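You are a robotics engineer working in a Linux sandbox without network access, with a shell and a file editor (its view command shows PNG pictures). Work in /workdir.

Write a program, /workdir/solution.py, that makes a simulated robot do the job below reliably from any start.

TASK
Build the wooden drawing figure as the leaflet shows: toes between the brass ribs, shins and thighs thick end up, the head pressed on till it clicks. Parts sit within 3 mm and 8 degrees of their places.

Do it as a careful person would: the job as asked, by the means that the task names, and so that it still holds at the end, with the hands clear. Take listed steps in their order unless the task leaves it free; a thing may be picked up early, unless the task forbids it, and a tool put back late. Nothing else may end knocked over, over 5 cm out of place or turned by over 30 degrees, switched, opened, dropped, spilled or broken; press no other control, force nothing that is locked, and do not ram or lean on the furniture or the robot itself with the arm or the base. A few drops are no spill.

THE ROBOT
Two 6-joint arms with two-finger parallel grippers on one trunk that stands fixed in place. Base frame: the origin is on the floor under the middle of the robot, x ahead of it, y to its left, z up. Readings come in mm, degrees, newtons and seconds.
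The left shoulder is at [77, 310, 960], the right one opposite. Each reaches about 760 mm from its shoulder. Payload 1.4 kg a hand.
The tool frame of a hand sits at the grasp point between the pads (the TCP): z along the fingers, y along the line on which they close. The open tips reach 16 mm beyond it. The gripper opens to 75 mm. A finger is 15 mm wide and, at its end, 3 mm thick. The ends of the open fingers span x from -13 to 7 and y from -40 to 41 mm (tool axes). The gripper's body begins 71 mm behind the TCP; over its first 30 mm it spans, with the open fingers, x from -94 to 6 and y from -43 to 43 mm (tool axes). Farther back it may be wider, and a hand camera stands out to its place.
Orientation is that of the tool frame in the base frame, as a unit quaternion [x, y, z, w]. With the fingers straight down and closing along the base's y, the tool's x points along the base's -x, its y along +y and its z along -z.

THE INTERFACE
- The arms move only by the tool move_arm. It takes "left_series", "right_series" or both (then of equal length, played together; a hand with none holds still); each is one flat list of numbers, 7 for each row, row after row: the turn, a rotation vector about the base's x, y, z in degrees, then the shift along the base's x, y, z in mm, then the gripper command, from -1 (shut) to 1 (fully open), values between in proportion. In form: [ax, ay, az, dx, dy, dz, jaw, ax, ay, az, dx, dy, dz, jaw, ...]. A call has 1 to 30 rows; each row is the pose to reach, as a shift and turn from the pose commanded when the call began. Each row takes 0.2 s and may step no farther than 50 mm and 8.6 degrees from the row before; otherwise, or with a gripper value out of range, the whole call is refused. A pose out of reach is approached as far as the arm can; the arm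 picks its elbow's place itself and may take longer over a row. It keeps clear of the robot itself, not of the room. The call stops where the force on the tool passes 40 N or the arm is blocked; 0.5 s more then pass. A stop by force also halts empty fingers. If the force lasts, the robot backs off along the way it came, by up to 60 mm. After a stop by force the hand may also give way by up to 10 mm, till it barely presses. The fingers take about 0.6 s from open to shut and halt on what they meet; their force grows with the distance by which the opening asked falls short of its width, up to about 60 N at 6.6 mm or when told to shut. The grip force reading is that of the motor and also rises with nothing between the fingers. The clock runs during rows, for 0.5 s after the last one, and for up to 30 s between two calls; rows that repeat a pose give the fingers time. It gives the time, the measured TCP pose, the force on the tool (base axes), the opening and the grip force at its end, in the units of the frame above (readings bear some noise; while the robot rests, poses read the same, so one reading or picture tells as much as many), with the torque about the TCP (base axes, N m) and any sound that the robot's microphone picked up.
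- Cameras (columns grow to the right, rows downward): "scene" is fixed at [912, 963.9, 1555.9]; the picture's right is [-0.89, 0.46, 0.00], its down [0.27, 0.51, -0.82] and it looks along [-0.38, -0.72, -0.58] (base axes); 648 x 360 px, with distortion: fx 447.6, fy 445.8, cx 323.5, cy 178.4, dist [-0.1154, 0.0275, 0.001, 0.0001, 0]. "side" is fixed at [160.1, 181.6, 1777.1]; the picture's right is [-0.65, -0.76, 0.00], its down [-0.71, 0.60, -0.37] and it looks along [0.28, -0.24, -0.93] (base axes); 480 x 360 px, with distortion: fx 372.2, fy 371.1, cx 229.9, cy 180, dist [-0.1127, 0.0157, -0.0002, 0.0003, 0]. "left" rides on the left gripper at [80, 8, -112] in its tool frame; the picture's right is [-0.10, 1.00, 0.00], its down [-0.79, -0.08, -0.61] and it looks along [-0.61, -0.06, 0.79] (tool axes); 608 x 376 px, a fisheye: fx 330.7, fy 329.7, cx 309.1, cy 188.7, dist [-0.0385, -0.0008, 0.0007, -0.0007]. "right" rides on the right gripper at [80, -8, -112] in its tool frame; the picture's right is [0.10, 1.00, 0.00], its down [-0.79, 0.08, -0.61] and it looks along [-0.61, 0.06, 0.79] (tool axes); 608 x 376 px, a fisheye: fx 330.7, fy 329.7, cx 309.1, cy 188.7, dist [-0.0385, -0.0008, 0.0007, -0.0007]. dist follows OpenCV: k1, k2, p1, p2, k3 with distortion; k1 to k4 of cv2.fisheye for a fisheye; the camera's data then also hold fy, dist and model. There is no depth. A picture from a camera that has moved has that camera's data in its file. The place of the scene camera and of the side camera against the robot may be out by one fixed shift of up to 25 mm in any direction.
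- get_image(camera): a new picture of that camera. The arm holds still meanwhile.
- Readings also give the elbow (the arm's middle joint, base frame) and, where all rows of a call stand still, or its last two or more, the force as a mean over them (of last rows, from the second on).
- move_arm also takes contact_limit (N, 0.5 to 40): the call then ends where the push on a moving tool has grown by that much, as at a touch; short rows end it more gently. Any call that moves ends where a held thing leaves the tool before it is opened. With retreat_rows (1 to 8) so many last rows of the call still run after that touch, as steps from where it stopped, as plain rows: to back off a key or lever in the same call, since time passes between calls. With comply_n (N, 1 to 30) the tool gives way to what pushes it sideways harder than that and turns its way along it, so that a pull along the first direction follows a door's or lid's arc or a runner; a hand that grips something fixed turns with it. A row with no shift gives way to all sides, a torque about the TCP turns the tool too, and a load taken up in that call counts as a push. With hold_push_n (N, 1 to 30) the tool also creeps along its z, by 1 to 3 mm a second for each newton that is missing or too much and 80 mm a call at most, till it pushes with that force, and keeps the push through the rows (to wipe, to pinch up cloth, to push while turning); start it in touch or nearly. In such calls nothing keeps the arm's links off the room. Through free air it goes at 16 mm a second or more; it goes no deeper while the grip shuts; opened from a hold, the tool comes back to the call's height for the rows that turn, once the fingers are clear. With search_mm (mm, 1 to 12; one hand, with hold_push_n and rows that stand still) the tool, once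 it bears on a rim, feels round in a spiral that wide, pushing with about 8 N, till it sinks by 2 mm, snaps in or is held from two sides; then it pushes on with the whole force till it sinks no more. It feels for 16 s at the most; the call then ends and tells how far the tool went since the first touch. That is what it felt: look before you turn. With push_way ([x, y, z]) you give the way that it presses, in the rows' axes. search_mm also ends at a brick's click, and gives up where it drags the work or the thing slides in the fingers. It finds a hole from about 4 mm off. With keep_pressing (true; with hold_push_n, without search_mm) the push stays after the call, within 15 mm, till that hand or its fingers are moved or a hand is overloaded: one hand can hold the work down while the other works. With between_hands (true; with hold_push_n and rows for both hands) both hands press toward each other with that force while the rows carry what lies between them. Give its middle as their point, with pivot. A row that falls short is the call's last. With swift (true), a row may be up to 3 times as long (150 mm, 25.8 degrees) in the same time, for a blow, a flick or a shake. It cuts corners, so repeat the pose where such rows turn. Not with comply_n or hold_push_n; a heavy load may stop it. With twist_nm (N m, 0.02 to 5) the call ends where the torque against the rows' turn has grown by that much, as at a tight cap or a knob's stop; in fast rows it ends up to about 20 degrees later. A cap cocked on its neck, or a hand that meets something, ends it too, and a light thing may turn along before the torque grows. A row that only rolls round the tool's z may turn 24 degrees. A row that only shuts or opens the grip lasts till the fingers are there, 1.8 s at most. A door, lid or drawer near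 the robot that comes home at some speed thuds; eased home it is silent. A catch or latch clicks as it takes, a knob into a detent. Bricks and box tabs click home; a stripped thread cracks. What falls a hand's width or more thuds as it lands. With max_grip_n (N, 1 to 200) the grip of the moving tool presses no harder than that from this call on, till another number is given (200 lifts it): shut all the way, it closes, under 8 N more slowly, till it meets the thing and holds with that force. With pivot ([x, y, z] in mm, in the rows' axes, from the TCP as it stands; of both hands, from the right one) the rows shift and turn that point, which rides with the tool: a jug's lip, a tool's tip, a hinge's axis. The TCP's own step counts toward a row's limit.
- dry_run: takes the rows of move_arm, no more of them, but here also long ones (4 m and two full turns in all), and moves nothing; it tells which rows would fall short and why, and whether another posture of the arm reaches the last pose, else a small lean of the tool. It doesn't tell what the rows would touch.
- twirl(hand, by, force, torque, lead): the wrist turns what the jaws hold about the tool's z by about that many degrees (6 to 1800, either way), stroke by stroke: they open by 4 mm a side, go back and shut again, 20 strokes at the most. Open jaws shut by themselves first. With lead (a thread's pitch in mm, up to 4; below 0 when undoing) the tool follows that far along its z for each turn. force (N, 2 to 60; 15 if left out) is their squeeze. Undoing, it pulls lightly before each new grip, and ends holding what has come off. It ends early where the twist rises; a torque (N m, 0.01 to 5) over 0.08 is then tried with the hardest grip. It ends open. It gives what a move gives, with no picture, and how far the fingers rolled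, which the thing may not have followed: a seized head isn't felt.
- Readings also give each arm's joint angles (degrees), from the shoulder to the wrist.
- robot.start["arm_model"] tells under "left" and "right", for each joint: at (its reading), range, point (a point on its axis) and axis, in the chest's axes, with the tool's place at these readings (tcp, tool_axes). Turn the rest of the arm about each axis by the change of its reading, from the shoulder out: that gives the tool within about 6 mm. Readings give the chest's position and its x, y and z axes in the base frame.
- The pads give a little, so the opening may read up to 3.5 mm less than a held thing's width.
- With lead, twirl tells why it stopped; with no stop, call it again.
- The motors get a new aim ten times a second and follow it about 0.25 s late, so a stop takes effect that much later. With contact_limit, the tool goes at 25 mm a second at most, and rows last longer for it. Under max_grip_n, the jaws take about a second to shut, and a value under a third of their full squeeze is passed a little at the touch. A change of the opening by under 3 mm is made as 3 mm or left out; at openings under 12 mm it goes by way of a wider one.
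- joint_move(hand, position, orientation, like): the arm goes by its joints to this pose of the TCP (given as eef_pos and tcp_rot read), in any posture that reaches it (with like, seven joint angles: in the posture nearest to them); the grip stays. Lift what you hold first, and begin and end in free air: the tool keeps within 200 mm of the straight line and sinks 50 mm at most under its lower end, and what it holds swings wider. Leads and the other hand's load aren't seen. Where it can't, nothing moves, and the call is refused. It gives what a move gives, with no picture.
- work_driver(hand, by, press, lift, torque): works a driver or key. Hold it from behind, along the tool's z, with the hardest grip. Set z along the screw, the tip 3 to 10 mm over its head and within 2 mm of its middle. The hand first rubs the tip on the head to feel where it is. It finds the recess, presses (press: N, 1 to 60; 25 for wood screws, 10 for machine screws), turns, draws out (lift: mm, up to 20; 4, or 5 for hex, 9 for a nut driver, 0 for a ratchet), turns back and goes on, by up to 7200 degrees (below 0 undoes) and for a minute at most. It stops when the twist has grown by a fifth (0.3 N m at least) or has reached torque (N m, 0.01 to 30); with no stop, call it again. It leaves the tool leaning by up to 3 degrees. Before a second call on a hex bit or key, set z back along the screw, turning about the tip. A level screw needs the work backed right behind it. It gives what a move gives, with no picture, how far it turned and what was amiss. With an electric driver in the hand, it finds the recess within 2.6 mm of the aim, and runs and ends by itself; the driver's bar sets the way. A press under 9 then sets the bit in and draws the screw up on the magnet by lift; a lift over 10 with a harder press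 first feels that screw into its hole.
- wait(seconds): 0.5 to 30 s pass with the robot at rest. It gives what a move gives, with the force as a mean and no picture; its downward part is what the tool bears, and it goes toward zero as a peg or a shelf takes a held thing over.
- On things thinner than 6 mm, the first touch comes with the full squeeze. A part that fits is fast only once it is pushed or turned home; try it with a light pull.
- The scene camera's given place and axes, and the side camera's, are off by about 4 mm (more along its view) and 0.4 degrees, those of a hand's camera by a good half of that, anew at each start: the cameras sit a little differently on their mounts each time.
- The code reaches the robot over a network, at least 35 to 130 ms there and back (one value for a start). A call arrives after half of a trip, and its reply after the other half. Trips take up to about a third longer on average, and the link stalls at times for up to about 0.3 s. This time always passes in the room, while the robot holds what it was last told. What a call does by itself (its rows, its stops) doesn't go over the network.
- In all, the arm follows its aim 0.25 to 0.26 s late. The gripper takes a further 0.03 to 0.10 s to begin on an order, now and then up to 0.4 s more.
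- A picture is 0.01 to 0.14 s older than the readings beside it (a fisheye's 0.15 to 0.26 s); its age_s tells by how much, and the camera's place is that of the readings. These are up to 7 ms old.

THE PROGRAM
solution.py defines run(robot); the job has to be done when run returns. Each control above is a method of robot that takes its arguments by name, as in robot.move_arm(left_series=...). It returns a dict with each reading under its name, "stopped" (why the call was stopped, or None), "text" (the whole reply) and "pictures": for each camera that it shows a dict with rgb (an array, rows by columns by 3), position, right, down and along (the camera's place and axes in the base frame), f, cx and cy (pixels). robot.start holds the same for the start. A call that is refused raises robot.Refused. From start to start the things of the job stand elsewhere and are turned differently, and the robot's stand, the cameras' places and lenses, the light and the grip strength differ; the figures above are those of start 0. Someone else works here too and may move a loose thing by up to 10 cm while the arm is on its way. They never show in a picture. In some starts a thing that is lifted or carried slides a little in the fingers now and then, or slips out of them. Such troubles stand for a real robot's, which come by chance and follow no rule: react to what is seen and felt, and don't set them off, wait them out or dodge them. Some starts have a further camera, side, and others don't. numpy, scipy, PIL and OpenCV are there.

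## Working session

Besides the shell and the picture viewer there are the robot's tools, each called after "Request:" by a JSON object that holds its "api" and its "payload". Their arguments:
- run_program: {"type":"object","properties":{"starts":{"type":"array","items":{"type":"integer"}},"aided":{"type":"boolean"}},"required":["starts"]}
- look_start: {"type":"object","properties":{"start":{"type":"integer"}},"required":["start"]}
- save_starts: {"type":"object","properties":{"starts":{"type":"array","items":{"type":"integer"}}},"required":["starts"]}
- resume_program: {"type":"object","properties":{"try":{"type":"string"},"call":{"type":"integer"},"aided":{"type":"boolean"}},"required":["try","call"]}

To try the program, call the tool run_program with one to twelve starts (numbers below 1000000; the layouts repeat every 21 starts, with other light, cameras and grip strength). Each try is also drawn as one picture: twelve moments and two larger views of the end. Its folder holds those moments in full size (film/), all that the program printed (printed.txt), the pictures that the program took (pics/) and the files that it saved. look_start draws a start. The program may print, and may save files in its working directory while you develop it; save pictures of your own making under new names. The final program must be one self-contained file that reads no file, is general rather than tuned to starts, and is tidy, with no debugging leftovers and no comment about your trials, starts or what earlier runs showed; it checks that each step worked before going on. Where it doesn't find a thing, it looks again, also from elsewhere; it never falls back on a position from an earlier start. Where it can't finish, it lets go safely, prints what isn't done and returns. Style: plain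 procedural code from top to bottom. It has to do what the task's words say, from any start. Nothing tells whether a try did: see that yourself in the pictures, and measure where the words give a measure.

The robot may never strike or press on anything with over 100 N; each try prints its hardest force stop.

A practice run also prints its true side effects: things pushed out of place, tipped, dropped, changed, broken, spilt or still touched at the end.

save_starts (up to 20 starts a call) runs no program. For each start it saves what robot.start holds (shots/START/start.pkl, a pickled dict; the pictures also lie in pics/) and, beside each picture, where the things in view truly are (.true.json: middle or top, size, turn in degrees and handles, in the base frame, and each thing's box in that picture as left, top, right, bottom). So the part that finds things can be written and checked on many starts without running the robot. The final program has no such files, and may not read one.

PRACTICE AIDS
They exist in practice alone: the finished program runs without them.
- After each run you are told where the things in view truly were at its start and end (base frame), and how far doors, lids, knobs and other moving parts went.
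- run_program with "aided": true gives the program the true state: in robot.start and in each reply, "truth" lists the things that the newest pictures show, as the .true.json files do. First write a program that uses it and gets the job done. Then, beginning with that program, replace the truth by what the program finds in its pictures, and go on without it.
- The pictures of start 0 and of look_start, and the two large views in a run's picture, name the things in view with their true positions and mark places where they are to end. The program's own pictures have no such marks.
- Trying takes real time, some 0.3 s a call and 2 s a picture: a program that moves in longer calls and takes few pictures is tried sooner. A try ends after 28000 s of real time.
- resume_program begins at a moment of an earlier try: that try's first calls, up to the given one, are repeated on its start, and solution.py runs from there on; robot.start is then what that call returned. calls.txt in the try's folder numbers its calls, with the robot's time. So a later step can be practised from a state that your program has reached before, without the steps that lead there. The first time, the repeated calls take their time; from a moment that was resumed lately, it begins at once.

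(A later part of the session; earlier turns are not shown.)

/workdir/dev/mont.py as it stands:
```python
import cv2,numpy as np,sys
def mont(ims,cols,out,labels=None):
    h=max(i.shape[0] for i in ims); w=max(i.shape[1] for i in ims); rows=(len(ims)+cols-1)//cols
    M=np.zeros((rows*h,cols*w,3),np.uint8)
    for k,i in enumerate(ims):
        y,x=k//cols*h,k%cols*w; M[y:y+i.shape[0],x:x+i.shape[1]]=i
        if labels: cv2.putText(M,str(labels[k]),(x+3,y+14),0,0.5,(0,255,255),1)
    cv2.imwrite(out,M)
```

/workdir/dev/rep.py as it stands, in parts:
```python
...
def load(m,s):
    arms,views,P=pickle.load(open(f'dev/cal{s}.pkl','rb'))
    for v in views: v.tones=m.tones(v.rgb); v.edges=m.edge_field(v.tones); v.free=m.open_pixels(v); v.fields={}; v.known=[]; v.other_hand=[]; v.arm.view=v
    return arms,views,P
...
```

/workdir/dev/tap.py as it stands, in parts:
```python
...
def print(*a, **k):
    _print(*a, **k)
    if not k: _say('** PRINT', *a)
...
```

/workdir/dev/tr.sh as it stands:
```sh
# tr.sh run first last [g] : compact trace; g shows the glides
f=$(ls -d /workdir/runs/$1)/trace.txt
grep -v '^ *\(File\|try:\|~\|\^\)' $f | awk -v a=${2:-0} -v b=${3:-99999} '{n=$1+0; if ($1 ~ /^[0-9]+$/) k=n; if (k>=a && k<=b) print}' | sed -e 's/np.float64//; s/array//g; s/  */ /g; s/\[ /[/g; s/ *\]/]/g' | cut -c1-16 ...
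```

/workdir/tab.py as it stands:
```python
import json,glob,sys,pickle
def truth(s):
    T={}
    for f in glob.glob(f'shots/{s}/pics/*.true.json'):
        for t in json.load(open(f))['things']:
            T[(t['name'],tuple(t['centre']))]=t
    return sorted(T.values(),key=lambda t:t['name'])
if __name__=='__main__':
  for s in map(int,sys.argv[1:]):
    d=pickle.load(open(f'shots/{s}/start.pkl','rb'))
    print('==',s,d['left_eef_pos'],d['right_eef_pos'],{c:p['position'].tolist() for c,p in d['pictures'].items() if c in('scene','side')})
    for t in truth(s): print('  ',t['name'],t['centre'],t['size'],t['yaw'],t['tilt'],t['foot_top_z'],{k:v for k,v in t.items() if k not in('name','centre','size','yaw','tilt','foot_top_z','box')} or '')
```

View /workdir/runs/029_start7/film.png

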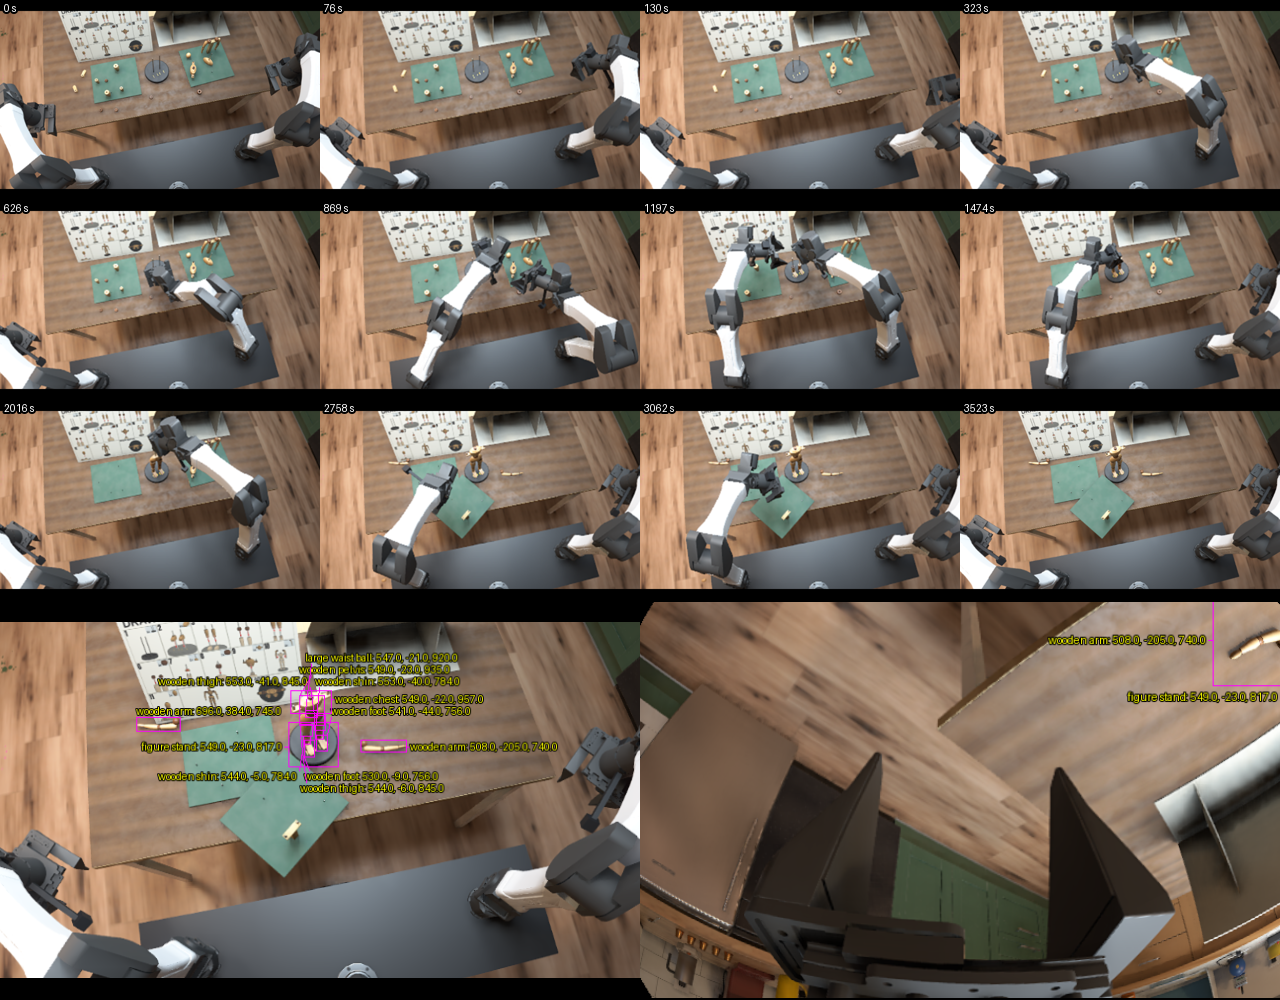

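```bash
cd /workdir; sh dev/tr.sh 029_start2 88 260 | grep -v "fit_figure\|in hand"; sh dev/tr.sh 029_start5 400 428 g | cut -c1-220; grep "check_seat foot" runs/029*/trace.txt | cut -c1-150; cat dev/vs.py; cat dev/rep.py
```

```text
 89 STOCK 28 [519.2 -104.3 726.3] 175 [('arm', 543, -401, 0), ('arm', 533, -469, 0), ('ball', 572, 128, 18), ('ball', 374, 164, 10), ('ball', 531, 302, 8), ('ball', 
 89 == advance foot 2
 95 examine foot conf 0.66 [601. 199.6 734.8] tilt 1.1 hd 49.5 [60, 69] 
 102 examine foot conf 0.65 [398. -151.2 727.5] tilt 1.2 hd 149.0 [62, 66] 
 102 take foot right pitch 48>48 w 18 stop 92 cost 4.9 seat [500. -107.5 760.5]
 107 take foot conf 0.56 [397.8 -151.3 726.2] tilt 0.0 hd 149.3 [56] 
 113 width 16.2
 113 thread foot right pitch 48 stop 92
 123 fit_hold foot conf 0.51 [501.6 -104.2 914.3] tilt 2.0 hd 174.1 [37, 53, 53] [100. 102.]
 140 fit_hold foot conf 0.50 [501.4 -104.7 887.7] tilt 3.0 hd 178.2 [39, 42, 61] [39. 39.]
 152 check_seat foot conf 0.62 [499. -101.8 743.4] tilt 11.3 hd 176.3 [68, 52] 
 152 SEAT foot
 152 == advance foot 1
 152 take foot left pitch 42>42 w 18 stop 0 cost 4.7 REST [400.9 -45.5 742.8]
 157 take foot conf 0.64 [600.5 199.6 734.8] tilt 0.0 hd 49.9 [64] 
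 163 width 16.2
 163 set_down left [400.9 -45.5 742.8]
 168 == advance foot 1
 175 examine foot conf 0.61 [402.7 -49.4 727.1] tilt 1.7 hd 37.4 [62, 57] 
 175 take foot right pitch -30>-30 w 18 stop 12 cost 2.6 seat [536.8 -108.7 762.2]
 180 take foot conf 0.71 [402.9 -49.1 726.4] tilt 0.0 hd 37.1 [71] 
 186 width 16.5
 186 thread foot right pitch -30 stop 12
 199 fit_hold foot conf 0.63 [537.8 -108.9 918.3] tilt 3.1 hd 177.8 [66, 66, 46] [115. 114.]
 216 fit_hold foot conf 0.63 [536.5 -105.1 891.] tilt 0.7 hd 176.7 [66, 48, 63] [122. 123.]
 231 check_seat foot conf 0.60 [536.6 -105.4 745.2] tilt 1.0 hd 175.4 [65, 46] 
 231 SEAT foot
 231 == advance shin 2
 238 examine shin conf 0.76 [464. 79. 734.9] tilt 0.2 hd -0.3 [74, 74] 
 238 take shin right pitch 60>60 w 17.4 stop 0 cost 0.3 seat [495.7 -104.4 792.]
 244 take shin conf 0.67 [463.8 78.7 734.8] tilt 0.0 hd -0.1 [67] 
 250 width 16.5
 250 thread shin right pitch 60 stop 0
 260 fit_hold shin conf 0.68 [503.2 -101.2 919.2] tilt 0.2 hd -18.3 [69, 65, 52] [116. 130.]
     | 749 [0.7 -0.3 0.7] | 789 [-2.2 -0.1 -1.4]
 402 width 16.4
 402 thread ball left pitch 54 stop 0
 412 fit_figure stand conf 0.56 [447.6 -58.1 726.4] tilt 0.1 hd -85.3 [56, 58, 53] 
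 412 fit_hold ball conf 0.62 [446.3 -75.7 914.8] tilt 1.8 hd 81.6 [58, 53, 45] [34. 39.]
 412 in hand [0.5 -0.1 -1.] [-1.9 1.7 -0.7] off [-2.4 0.8 13.5] [0.1 1.8 0.]
     | 927 [0.7 0.5 -3.6] | 923 [0.9 0.5 1.6] | 919 [-0.5 0.3 0.3] | 912 [-0.4 -0.5 0.2] | 906 [-0.8 0.1 -0.1]
 420 !! None right hand out of reach, approached as far as the arm can: row 15 (row 15: the arm would meet the robot's body; short by 3.0 mm and 1.0 degrees)
 420 ** PRINT Setback: the right arm was stopped
 420 == recover
     | 930 [-0.4 0.5 -0.5]
 427 == advance ball 1
 427 thread ball left pitch 56 stop 0
runs/029_start0/trace.txt: 146   check_seat foot conf 0.68 [460.1 -27.7 738.4] tilt 1.8 hd 173.4 [70, 64] 
runs/029_start2/trace.txt: 152   check_seat foot conf 0.62 [ 499.  -101.8  743.4] tilt 11.3 hd 176.3 [68, 52] 
runs/029_start2/trace.txt: 231   check_seat foot conf 0.60 [ 536.6 -105.4  745.2] tilt 1.0 hd 175.4 [65, 46] 
runs/029_start5/trace.txt: 149   check_seat foot conf 0.64 [451.3 -76.  744.8] tilt 1.2 hd -84.5 [68, 58] 
runs/029_start5/trace.txt: 205   check_seat foot conf 0.67 [447.6 -40.4 745.4] tilt 0.5 hd -86.1 [57, 75] 
runs/029_start7/trace.txt: 206   check_seat foot conf 0.60 [545.9 -35.1 739.9] tilt 0.3 hd -72.3 [54, 62] 
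runs/029_start7/trace.txt: 297   check_seat foot conf 0.59 [536.2  -1.8 739.8] tilt 1.2 hd -70.5 [47, 68] 
import sys,glob,cv2,os
sys.path.insert(0,'/workdir/dev')
from mont import mont
d=glob.glob('/workdir/runs/'+sys.argv[1])[0]; fs=sorted(f for p in sys.argv[2:] for f in glob.glob(d+'/v'+p+'*.jpg'))
mont([cv2.imread(f) for f in fs],2 if len(fs)>1 else 1,'/tmp/v.png',[os.path.basename(f)[1:-4] for f in fs])
import sys,pickle,os,glob,json,time,importlib
import numpy as np, cv2
os.chdir('/workdir'); sys.path[:0]=['/workdir','/workdir/dev']
np.set_printoptions(precision=2,suppress=True,linewidth=200)
from mont import mont
from tab import truth
def build(files=None):
    import types
    src=''.join(open(f).read() for f in (files or sorted(glob.glob('src/*.py'))))
    path=f'/tmp/m{os.getpid()}.py'; open(path,'w').write(src); m=types.ModuleType('m'); sys.modules['m']=m; exec(compile(src,path,'exec'),m.__dict__); return m
class Done(BaseException): pass
class Replay:
    class Refused(Exception): pass
    def __init__(s,run):
        s.dir=glob.glob(f'runs/{run}')[0]; s.log=pickle.load(open(s.dir+'/log.pkl','rb')); s.start=s.log[0][2]; s.i=0
        s.pics=sorted([f for f in glob.glob(s.dir+'/pics/*.png') if not os.path.basename(f).startswith('000')],key=lambda f:int(os.path.basename(f).split('_')[0])); s.np=0
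    def __getattr__(s,name):
        if name.startswith('__'): raise AttributeError
        def call(**k):
            s.i+=1
            if s.i>=len(s.log) or s.log[s.i][0]!=name: raise Done(f'{s.i} {name}')
            r=s.log[s.i][2]
            if isinstance(r,str): raise s.Refused(r)
            if name=='get_image':
                c=k['camera']; f=s.pics[s.np]; s.np+=1
                if c not in f: raise Done(f'{s.i} camera')
                r={**r,'pictures':{c:{**r['pictures'][c],'rgb':np.ascontiguousarray(cv2.imread(f)[...,::-1])}}}
            return r
        return call
def overlay(m,v,items,X,half,size=300):
    z=m.unit(X-v.T[:3,3]); x=m.unit(np.cross(z,m.UP)); y=np.cross(z,x); g=np.linspace(-half,half,size)
    im=cv2.remap(np.ascontiguousarray(v.rgb[...,::-1]),m.project(v,X+g[None,:,None]*x+g[:,None,None]*y).astype(np.float32),None,cv2.INTER_CUBIC)
    for form,T in items:
        P=m.outline(form,T,v)[0]; rim=np.ones(len(P)); D=P-v.T[:3,3]; D=D/(D@z)[:,None]*m.norm(X-v.T[:3,3])
        for a,b,r in zip(D@x,D@y,rim):
            if abs(a)<half and abs(b)<half: cv2.circle(im,(int(round((a/half+1)/2*(size-1)*4)),int(round((b/half+1)/2*(size-1)*4))),3,(255,0,255) if r else (255,255,0),-1,cv2.LINE_AA,2)
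    return im
def top(m,v,z=730,res=1.,box=(200,900,-650,720)):
    X,Y=np.meshgrid(np.arange(box[1],box[0],-res),np.arange(box[3],box[2],-res),indexing='ij'); uv=m.project(v,np.dstack([X,Y,np.full_like(X,z)])).astype(np.float32)
    return cv2.remap(np.ascontiguousarray(v.rgb[...,::-1]),uv,None,cv2.INTER_LINEAR),cv2.remap(m.open_pixels(v),uv,None,cv2.INTER_NEAREST)
def load(m,s):
    arms,views,P=pickle.load(open(f'dev/cal{s}.pkl','rb'))
    for v in views: v.tones=m.tones(v.rgb); v.edges=m.edge_field(v.tones); v.free=m.open_pixels(v); v.fields={}; v.known=[]; v.other_hand=[]; v.arm.view=v
    return arms,views,P
KIND={'figure stand':'stand','large waist ball':'waist','small joint ball':'ball','wooden arm':'arm','wooden chest':'chest','wooden foot':'foot','wooden pelvis':'pelvis','wooden shin':'shin','wooden thigh':'thigh'}
def true_things(m,s):
    out=[]
    for t in truth(s):
        k=KIND[t['name']]; f=m.FORMS[k]; T=m.pose(t['centre'])@m.spin('z',t['yaw'])@m.pose(-(f.corners.min(0)+f.corners.max(0))/2); it=m.thing(k,T); it.tilt=t['tilt']; it.c=np.array(t['centre']); it.yaw=t['yaw']; out.append(it)
    return out

def draw(m,v,items,k=1):
    im=cv2.resize(np.ascontiguousarray(v.rgb[...,::-1]),None,fx=k,fy=k,interpolation=cv2.INTER_CUBIC)
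    for it in items:
        for p in m.outline_of([it],v,[])[1]: cv2.circle(im,tuple(int(round(c*4)) for c in (p+.5)*k-.5),2,(255,0,255),-1,cv2.LINE_AA,2)
    return np.ascontiguousarray(im[::-1,::-1])
def box_middle(m,it): return m.carry(it.T,(it.form.corners.min(0)+it.form.corners.max(0))/2)
def loaddet(m,s):
    arms,views,w,C=pickle.load(open(f'dev/det{s}.pkl','rb'))
    for v in views: v.tones=m.tones(v.rgb); v.edges=m.edge_field(v.tones); v.fields={}; v.known=[]; v.other_hand=[]; v.arm.view=v
    for it in C+w.mats+w.leaflets+[w.stand]: it.form=m.FORMS[it.kind]; it.margin=0.3
    TT=[x for x in true_things(m,s)]
    A=[(x.c[:2],box_middle(m,it)[:2]) for it in C for x in TT if x.kind==it.kind and x.kind in('thigh','shin','chest','pelvis','waist') and it.score>15 and m.norm((box_middle(m,it)-x.c)[:2])<40]
    M=cv2.estimateAffinePartial2D(*map(np.array,zip(*A)))[0]
    for x in TT:
        c=np.r_[M@np.r_[x.c[:2],1],x.c[2]-730+w.table]; x.T=m.turned_about(x.c,(0,0,np.degrees(np.arctan2(M[1,0],M[0,0]))),c-x.c)@x.T; x.c0=x.c; x.c=c
    return arms,views,w,C,TT
def offline_world(m,s):
    arms,views,w,C,TT=loaddet(m,s); w.arms=arms; w.built=[]; w.loose=[]; w.fixed=[]; w.vacated=[]; w.marks=pickle.load(open(f"dev/marks{s}.pkl","rb"))
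    for k in sorted(set(m.KIT)-{'arm'}): w.loose+=[c for c in C if c.kind==k][:m.KIT.count(k)]
    rack=[c for c in C if c.kind=='rack'][0]; w.fixed=[m.thing('holder',rack.T)]; w.loose+=[m.thing('arm',rack.T@T) for T in m.ON_RACK]
    for it in w.loose:
        x=min(TT,key=lambda x:m.norm(x.c-box_middle(m,it)))
        if x.kind==it.kind and x.tilt in(0,180): it.T=x.T; it.T[2,3]=m.surface(w,it.T[:2,3]) if it.kind!='foot' else it.T[2,3]
        elif it.kind!='arm':
            P=m.carry(it.T,it.form.corners); it.T=m.raised(it.T,(m.surface(w,P)-P[:,2]).max())
    for a in arms: a.read=m.for_side(a,m.HOME); a.held=None
    return w,views
```

```bash
cd /workdir; python3 - <<'E'
import pickle,numpy as np,sys
sys.path.insert(0,'dev')
from rep import *
L=pickle.load(open('runs/029_start5/log.pkl','rb'))
for i in range(413,422):
    n,k,r=L[i]
    if n!='get_image': print(i,n,np.array(r['right_eef_pos']),np.array(r['right_joint angles']),r['right_elbow'],np.array(r['left_eef_pos']))
print(L[419][2]['text'][:700])
print([ (s,int(t['yaw']),np.int32(t['centre'][:2]).tolist()) for s in range(21) for t in truth(s) if t['name']=='figure stand'])
E
cat src/c_survey.py; cat dev/plan1.py dev/all.sh
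```

```text
413 move_arm [ 218.3 -497.7  995. ] [-51.2  -0.4   0.  100.8  73.1  89.9  -1.3] [71.1, -314.0, 1223.8] [439.6 -95.  933.7]
414 move_arm [ 218.3 -497.9  995.1] [-51.2  -0.4   0.  100.8  73.1  89.9  -1.3] [71.1, -314.0, 1223.8] [438.2 -95.2 928.3]
415 move_arm [ 218.3 -498.   995.2] [-51.2  -0.4   0.  100.8  73.1  89.9  -1.3] [71.1, -314.0, 1223.8] [438.2 -96.  921.7]
416 move_arm [ 218.3 -498.1  995.3] [-51.2  -0.4   0.  100.7  73.1  89.9  -1.3] [71.1, -314.0, 1223.8] [437.7 -95.4 915.4]
417 wait [ 218.3 -498.1  995.4] [-51.2  -0.4   0.  100.7  73.1  89.9  -1.3] [71.1, -314.0, 1223.8] [437.7 -95.3 915.3]
419 move_arm [ 261.  -239.   986.8] [ 14.1 -50.4   0.  141.9  41.2  85.4  -3.9] [-118.1, -344.8, 1128.1] [437.6 -95.2 914.9]
420 wait [ 260.7 -239.2  986.6] [ 14.1 -50.5   0.  142.   41.2  85.5  -3.9] [-118.1, -344.8, 1128.1] [437.5 -95.3 914.8]
421 move_arm [ 260.7 -239.2  986.5] [ 14.1 -50.5   0.  142.   41.2  85.5  -3.9] [-118.1, -344.8, 1128.1] [437.3 -94.7 938.9]
clock: 983.9
left_eef_pos: [437.6, -95.2, 914.9]
left_tcp_rot: [-0.082, 0.88, -0.044, 0.465]
left_force: [0.2, -0.2, 2.3]
left_ft_torque: [0.06, 0.08, -0.04]
left_width: 16.4
left_finger_force: 43.0
left_joint angles: [55.7, 37.1, 0.0, 82.6, 20.8, 133.0, 50.2]
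left_elbow: [161.0, 151.9, 1171.0]
right_eef_pos: [261.0, -239.0, 986.8]
right_tcp_rot: [-0.159, 0.901, 0.072, 0.396]
right_force: [2.4, -2.5, 4.6]
right_ft_torque: [-0.01, 0.13, -0.01]
right_width: 74.8
right_finger_force: 0.1
right_joint angles: [14.1, -50.4, 0.0, 141.9, 41.2, 85.4, -3.9]
right_elbow: [-118.1, -344.8, 1128.1]
right hand out of reach, approached as far as the arm can: row 15 (row 15: the arm would meet the robot's bod
[(0, 173, [477, -92]), (1, -167, [495, 15]), (2, 175, [517, -97]), (3, -21, [486, -14]), (4, -116, [465, -86]), (5, -87, [449, -69]), (6, -63, [477, -118]), (7, -74, [548, -24]), (8, 0, [473, -105]), (9, -80, [452, -96]), (10, 86, [504, -62]), (11, 14, [482, -18]), (12, 85, [470, -29]), (13, -98, [598, 48]), (14, -89, [467, 22]), (15, -176, [494, -53]), (16, 2, [504, -40]), (17, 109, [462, 15]), (18, 77, [542, 196]), (19, -22, [475, 68]), (20, -84, [505, 33])]


# ---------------------------------------------------------------- the hand's shape, pictures and self-calibration

def finger(side):
    stations = [box(xs, (0, side * thick), [z]) for z, xs, thick in [(16, (-4.5, 6), 2.3), (0, (-18, 6.3), 5.3), (-25, (-37, 6), 13), (-60, (-89, 8.5), 26)]]
    return shape([np.vstack(stations[:3]), np.vstack(stations[2:])], step=3, crisp=False)


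FINGERS = {side: finger(side) for side in (-1, 1)}
PALM = shape([box((-100, 9), (-48, 48), (-90, -58)), lathe((-190, 32), (-90, 32), at=(-44, 0, 0), sides=8)], step=6)
CAMERA = shape([box((-12, 12), (-12, 12), (-23, 1)), np.vstack([box((-6, 6), [0], (-18, -4)), box((-14, 14), [70], (36, 50))])], step=5)  # in its own frame
FINGER_RIM = np.array([(-34.9, 0, -28.7), (-22.7, 0, -8.7), (-11.4, 0, 7.3), (-3.7, 0, 14.8), (4.7, 0.3, 16),
                       (5.7, 2.6, 17), (5.7, 5.3, 3.3), (5.7, 7.2, -8.7), (5.7, 13.5, -24.7)])


def hand_solids(T, opening):
    across = np.multiply.outer(opening, (0, 0.5, 0))
    return [(FINGERS[side], T @ pose(side * across)) for side in (-1, 1)] + [(PALM, T @ pose(0 * across))]


def photograph(arm):
    take_readings(arm, arm.robot.wait(seconds=0.5))
    picture = arm.robot.get_image(camera=arm.name)["pictures"][arm.name]
    T = tool(arm.nominal, arm.read)
    T[:3, :3] = Rotation.from_matrix(np.transpose([picture[k] for k in ("right", "down", "along")])).as_matrix() @ camera_mount(arm.side)[:3, :3].T
    shades = tones(picture["rgb"])
    view = SimpleNamespace(arm=arm, read=joints_for(arm.nominal, T), slack=-PLAY * arm.way, width=arm.width, rgb=picture["rgb"], tones=shades, edges=edge_field(shades),
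                           fields={}, known=[], other_hand=[], f=np.array([picture["f"], picture["fy"]]), centre=np.array([picture["cx"], picture["cy"]]), dist=picture["dist"])
    place_view(view)
    view.free = open_pixels(view)
    return view


def place_view(view, jitter=0):
    view.joints = view.read + bend(view.arm, view.read) + view.slack + jitter
    view.hand = tool(view.arm, view.joints)
    view.T = view.hand @ view.arm.mount


def open_pixels(view):
    """The mask of the pixels that the camera's own hand leaves free."""
    height, width = view.rgb.shape[:2]
    pixels = np.stack(np.meshgrid(np.arange(1.5, width, 4), np.arange(1.5, height, 4)), -1)
    far = carry(view.arm.mount, 400 * bearings(view, pixels).reshape(-1, 3))
    hidden = (norm(pixels - view.centre) > 325).ravel()
    for form, T in hand_solids(np.eye(4), view.width):
        hidden |= hidden_by(form, carry(inv(T), far), carry(inv(T), view.arm.mount[:3, 3]), 3)
    return cv2.resize(np.uint8(~hidden).reshape(pixels.shape[:2]), (width, height), interpolation=cv2.INTER_NEAREST)


def find_mount(arm, views):
    """Shifts the camera on the hand till the fingers' outline lies where its pictures show it."""
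    lens = SimpleNamespace(T=arm.mount, f=views[0].f, centre=views[0].centre, dist=views[0].dist)
    rim = np.vstack([np.linspace(a, b, 7)[1:-1] for a, b in zip(FINGER_RIM, FINGER_RIM[1:])]) + (0, views[0].width / 2, 0)
    rim, along = [np.vstack([v, v * (1, -1, 1)]) for v in (rim, np.repeat(unit(np.diff(FINGER_RIM, axis=0)), 5, 0))]
    normals = unit((project(lens, rim + along) - project(lens, rim))[:, ::-1] * (1, -1))
    shifts = lattice(*[np.arange(-12, 12.1, 0.75)] * 3)
    field = blurred(np.mean([view.edges for view in views], 0), 1.5)
    shift = shifts[np.argmax([edge_match(field, project(lens, rim + some), normals).sum(1) for some in np.split(shifts[:, None], 33)])]
    for spread in (2, 1.5, 1, 1):
        offsets, weights = np.median([nearest_edges(view, project(lens, rim + shift), normals, spread) for view in views], 0)
        rates = pixel_rates(lens, rim + shift, normals)
        shift = shift + np.linalg.solve(rates.T * weights @ rates, rates.T * weights @ offsets)
    arm.mount = pose(-shift) @ arm.mount


def matches(a, b):
    likeness = a.marks @ b.marks.T
    i, j = np.arange(len(likeness)), likeness.argmax(1)
    second, best = np.sqrt(2.00001 - 2 * np.partition(likeness, -2, axis=1)[:, -2:]).T
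    across = unit(np.cross(b.T[:3, 3] - a.T[:3, 3], a.rays @ a.T[:3, :3].T))
    good = (likeness.argmax(0)[j] == i) & (best < 0.8 * second) & (np.abs((across * (b.rays[j] @ b.T[:3, :3].T)).sum(1)) < 0.2)
    i, j = i[good], j[good]
    agreed = cv2.findEssentialMat(a.rays[i, :2] / a.rays[i, 2:], b.rays[j, :2] / b.rays[j, 2:], np.eye(3), cv2.RANSAC, 0.99, 0.004)[1] if len(i) > 15 else None
    return np.c_[i, j][agreed.ravel() > 0] if agreed is not None and agreed.sum() >= 15 else np.zeros((0, 2), int)


def landmarks(views):
    """Features seen in three views or more. For each sighting: the view, the landmark and the ray."""
    for view in views:
        spots, marks = cv2.SIFT_create(contrastThreshold=0.015).detectAndCompute(cv2.cvtColor(view.rgb, cv2.COLOR_RGB2GRAY), view.free)
        view.marks, view.rays = np.sqrt(marks / marks.sum(1, keepdims=True)), bearings(view, np.array([spot.pt for spot in spots]) - 0.25)
    first = np.cumsum([0] + [len(view.rays) for view in views])
    pairs = np.vstack([matches(a, b) + first[[m, n]] for m, a in enumerate(views) for n, b in enumerate(views[:m]) if a.T[:3, 2] @ b.T[:3, 2] > 0.5])
    track = sparse.csgraph.connected_components(sparse.coo_matrix((np.ones(len(pairs)), pairs.T), shape=(first[-1],) * 2), directed=False)[1]
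    seen_in = np.repeat(np.arange(len(views)), np.diff(first))
    count = np.bincount(track)
    good = ((count >= 3) & (count == np.bincount(np.unique(np.c_[track, seen_in], axis=0)[:, 0])))[track]
    return seen_in[good], np.unique(track[good], return_inverse=True)[1], np.vstack([view.rays for view in views])[good]


def blocks(values, columns):
    return sparse.bsr_matrix((values, columns, np.arange(len(values) + 1))).tocsr()


def summed(values, groups):
    total = np.zeros((groups.max() + 1,) + values.shape[1:])
    np.add.at(total, groups, values)
    return total


def calibrate(arms, views):
    """Bundle adjustment of the joints' offsets and flex, the cameras' aim and the shoulders' places. Gives the error left, in pixels."""
    for arm in arms:
        find_mount(arm, [view for view in views if view.arm is arm])
    for view in views:
        view.free = open_pixels(view)
    seen_in, mark, rays = landmarks(views)
    fixings = [(arm.base, arm.mount) for arm in arms]
    spread = np.r_[np.tile(np.r_[1, 1, 3, 3, 3, 3, 0.3 * FLEX + 1e-4, 0.25, 0.25, 0.25, 8, 8, 8], 2), np.full(6 * len(views), 0.05)]
    x, places = np.zeros(len(spread)), None
    for turn in range(20):
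        for arm, (base, mount), own in zip(arms, fixings, x[:36].reshape(2, 18)):
            arm.offsets, arm.flex, arm.mount, arm.base = own[:6], FLEX + own[6:12], pose(turn=own[12:15]) @ mount, pose(own[15:]) @ base
        rates = np.zeros((len(views), 6, len(x)))
        for k, view in enumerate(views):
            place_view(view, x[36 + 6 * k:42 + 6 * k])
            twists, axes = levers(links(view.arm, view.joints), view.T[:3, 3]), view.hand[:3, :3].T
            swings = np.c_[np.cross(axes, view.T[:3, 3] - view.hand[:3, 3]) * np.pi / 180, axes]
            own = 18 * (view.arm is arms[1])
            rates[k, :, own:own + 18] = np.vstack([twists, twists * loads(view.arm, view.read)[:, None], swings, np.eye(3, 6)]).T
            rates[k, :, 36 + 6 * k:42 + 6 * k] = twists.T
        rates = rates.reshape(-1, len(x))
        cameras = np.array([view.T for view in views])[seen_in]
        eyes, seen = cameras[:, :3, 3], (cameras[:, :3, :3] @ rays[..., None])[..., 0]
        if places is None:
            across = 1.0001 * np.eye(3) - seen[:, :, None] * seen[:, None]
            places = np.linalg.solve(summed(across, mark), summed(across @ (eyes + 1000 * seen)[..., None], mark))[..., 0]
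        way, far = unit(places[mark] - eyes), norm(places[mark] - eyes)
        errors = norm(way - seen) * views[0].f[0]
        weights = 800 / np.hypot(1, errors / max(0.7, 25 * 0.65 ** turn))
        by_place = (np.eye(3) - way[:, :, None] * way[:, None]) * (weights / far)[:, None, None]
        by_camera = np.concatenate([-by_place, np.cross(np.eye(3), seen[:, None]) * np.radians(weights)[:, None, None]], 2)
        A, B, misfit = blocks(by_place, mark), blocks(by_camera, seen_in), ((way - seen) * weights[:, None]).ravel()
        slack = blocks(np.linalg.inv(summed(by_place @ by_place + np.eye(3) * 10 / far[:, None, None] ** 2, mark)), np.arange(len(places)))
        B.resize(A.shape[0], len(rates))
        shared = B.T @ A @ slack
        normal = rates.T @ (B.T @ B - shared @ (A.T @ B)).toarray() @ rates + np.diag(spread ** -2)
        change = -np.linalg.solve(normal, rates.T @ (B.T @ misfit - shared @ (A.T @ misfit)) + x / spread ** 2)
        x = x + change
        places = places - (slack @ (A.T @ (misfit + B @ (rates @ change)))).reshape(-1, 3)
    return np.median(errors)


HOME = np.array([50, 0, 100, 70, 0, 0.0])
SURVEY = np.array([(34, 6, 104, 54, 34, 61), (-5, 9, 98, 52, 13, 12), (-21, 13, 101, 37, 42, 52), (-33, 9, 109, 14, 8, 9),
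                   (-32, -34, 130, 63, -2, -23), (-26, -16, 121, 64, 1, -24), (-25, 11, 102, 66, -24, 101), (-35, 44, 40, 74, 11, 49),
                   (-24, 48, 37, 79, -1, 7), (-17, 43, 39, 82, 10, 50), (19, 44, 40, 83, -2, 66), (26, 36, 53, 76, 6, 101),
                   (63, 9, 97, 79, 34, 83), (60, 8, 96, 78, 16, 62)])


def for_side(arm, q):
    """A posture of the left arm, mirrored for the right one."""
    return q * np.array([arm.side, 1, 1, 1, arm.side, arm.side])


def survey(arms):
    """Pictures of the whole table from well above it, with both hands."""
    views = []
    for arm in arms:
        follow(arm, [for_side(arm, HOME)])
    for arm in arms:
        for q in SURVEY:
            follow(arm, [for_side(arm, q)])
            views.append(photograph(arm))
        follow(arm, [for_side(arm, HOME)])
    return views
from rep import *
m=build()
def pitch(T): return np.degrees(np.arccos(np.clip(-T[2,2],-1,1)))*(1 if T[2,0]<0 else -1)
def show(kind,p,d,t): return f' {kind}'+(f'{"+"*d}:{p.arm.name[0]} {pitch(p.start):.0f}'+(f'>{pitch(p.end):.0f}' if abs(pitch(p.end)-pitch(p.start))>5 else '')+(f' f{p.stop:.0f}' if p.stop else '')+(f' c{p.cost:.0f}' if p.cost>3 else '')+(f' w{p.grip.width:.0f}' if kind in('foot','pelvis','chest','arm') else '') if p else ':FAIL')+(f' t{time.time()-t:.0f}' if time.time()-t>8 else '')+' |'
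for s in map(int,sys.argv[1:]):
    w,views=offline_world(m,s); line=''; t0=time.time(); w.setbacks=0; w.dice=np.random.default_rng(0)
    for it in w.loose: it.rise=m.RISE; it.lay=None
    while left:=m.open_seats(w):
        kind=left[0].kind
        if kind=='pelvis':
            for step in m.STEPS[6:8]+m.STEPS[9:]:
                it=next(x for x in w.loose if x.kind==step[0].kind); later=m.foreseen(w,step); t=time.time()
                for _ in range(3):
                    if m.plan_move(later,it,step[0],0): break
                    for d in (1,2):
                        if p:=m.plan_move(w,it,step[0],d,later): break
                    line+=' AHEAD'+show(it.kind,p,d,t)
                    if not p: break
                    it.T=p.end@m.inv(p.grip.T)
        its=[x for x in w.loose if x.kind==kind]; t=time.time()
        for d in range(3):
            for it in its:
                P=[(p,seat) for seat in left if (p:=m.plan_move(w,it,seat,d))]
                if P: break
            if P: break
        p,seat=min(P,key=lambda e:e[0].cost) if P else (None,left[0])
        if not p: pickle.dump((w.loose,w.built,w.vacated,it),open(f'/tmp/fail{s}{kind}.pkl','wb'))
        if not p or d or p.cost>4.5 or time.time()-t>12 or kind=='foot': line+=show(kind,p,d,t)
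        w.loose=[x for x in w.loose if x is not it]; w.vacated.append(it.T[:3,3]); w.built.append(m.thing(kind,m.seat_pose(w,seat))); w.built[-1].seat=seat
    print(s,line,'%.0fs'%(time.time()-t0),flush=True)
export OMP_NUM_THREADS=1 OPENBLAS_NUM_THREADS=1
python3 $1 0 1 2 3 4 5 6 7 > /tmp/c1.txt 2>&1 & python3 $1 8 9 10 12 13 18 19 20 > /tmp/c2.txt 2>&1; wait; cat /tmp/c1.txt /tmp/c2.txt
```

```bash
cd /workdir; python3 dev/vs.py 029_start2 0152 0231 0140 ; grep -h "check_seat" runs/029*/trace.txt | awk '{print $3, $(NF-5), $(NF-4), $(NF-3), $(NF-2)}' | grep -v "^ball\|^shin\|^thigh\|^waist" | tr '\n' ';'; python3 - <<'E'
import re,glob,pickle,numpy as np
for f in sorted(glob.glob('/workdir/runs/029*/trace.txt')):
    L=open(f).read().split('\n'); print([L[i-1].split('miss')[1].strip(' []').split()[-1] for i,l in enumerate(L) if '  width' in l])
    G=pickle.load(open(f.replace('trace.txt','log.pkl'),'rb')); J=np.array([r[s+'_joint angles'] for n,k,r in G if isinstance(r,dict) and 'left_joint angles' in r for s in('left','right')]); print(np.sort(np.unique(J[:,1].round()))[:12], J[:,3].max())
E
```

```text
foot tilt 1.8 hd 173.4;418 'check_seat': 2, 'advance': 11,;foot tilt 11.3 hd 176.3;foot tilt 1.0 hd 175.4;1100 'advance': 69, 'set_down': 0,;foot tilt 1.2 hd -84.5;foot tilt 0.5 hd -86.1;pelvis tilt 0.1 hd 94.6;chest tilt 0.3 hd 97.0;arm tilt 5.2 hd -63.6;arm tilt 5.0 hd -84.0;1773 'check_seat': 17, 'advance': 97,;foot tilt 0.3 hd -72.3;foot tilt 1.2 hd -70.5;pelvis tilt 0.3 hd 108.3;chest tilt 0.5 hd 106.6;1679 'thread': 38, 'check_seat': 13,;['0.']
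[-35. -34. -33. -30. -20. -19. -16.  -1.  -0.   1.   4.   5.] 131.9
['-0.3', '0.4', '0.9', '-0.4', '-1.2', '-0.', '-1.', '-2.7', '-2.7', '0.8', '-0.8']
[-37. -36. -35. -34. -33. -30. -29. -24. -22. -20. -19. -18.] 164.7
['0.9', '0.5', '-3.8', '-0.6', '-0.2', '-1.4', '-2.1', '-1.9', '-0.5', '-0.2', '-4.', '-0.1', '-3.1', '-1.4', '-14.6']
[-50. -41. -39. -38. -37. -36. -35. -34. -33. -32. -31. -30.] 165.5
['-1.4', '4.6', '-1.', '-0.8', '1.4', '0.7', '-2.8', '0.1', '-3.1', '-0.5', '-1.3', '-0.6', '-0.7', '0.3', '-5.', '-30.']
[-44. -39. -38. -37. -36. -35. -34. -33. -32. -29. -24. -20.] 151.1
```

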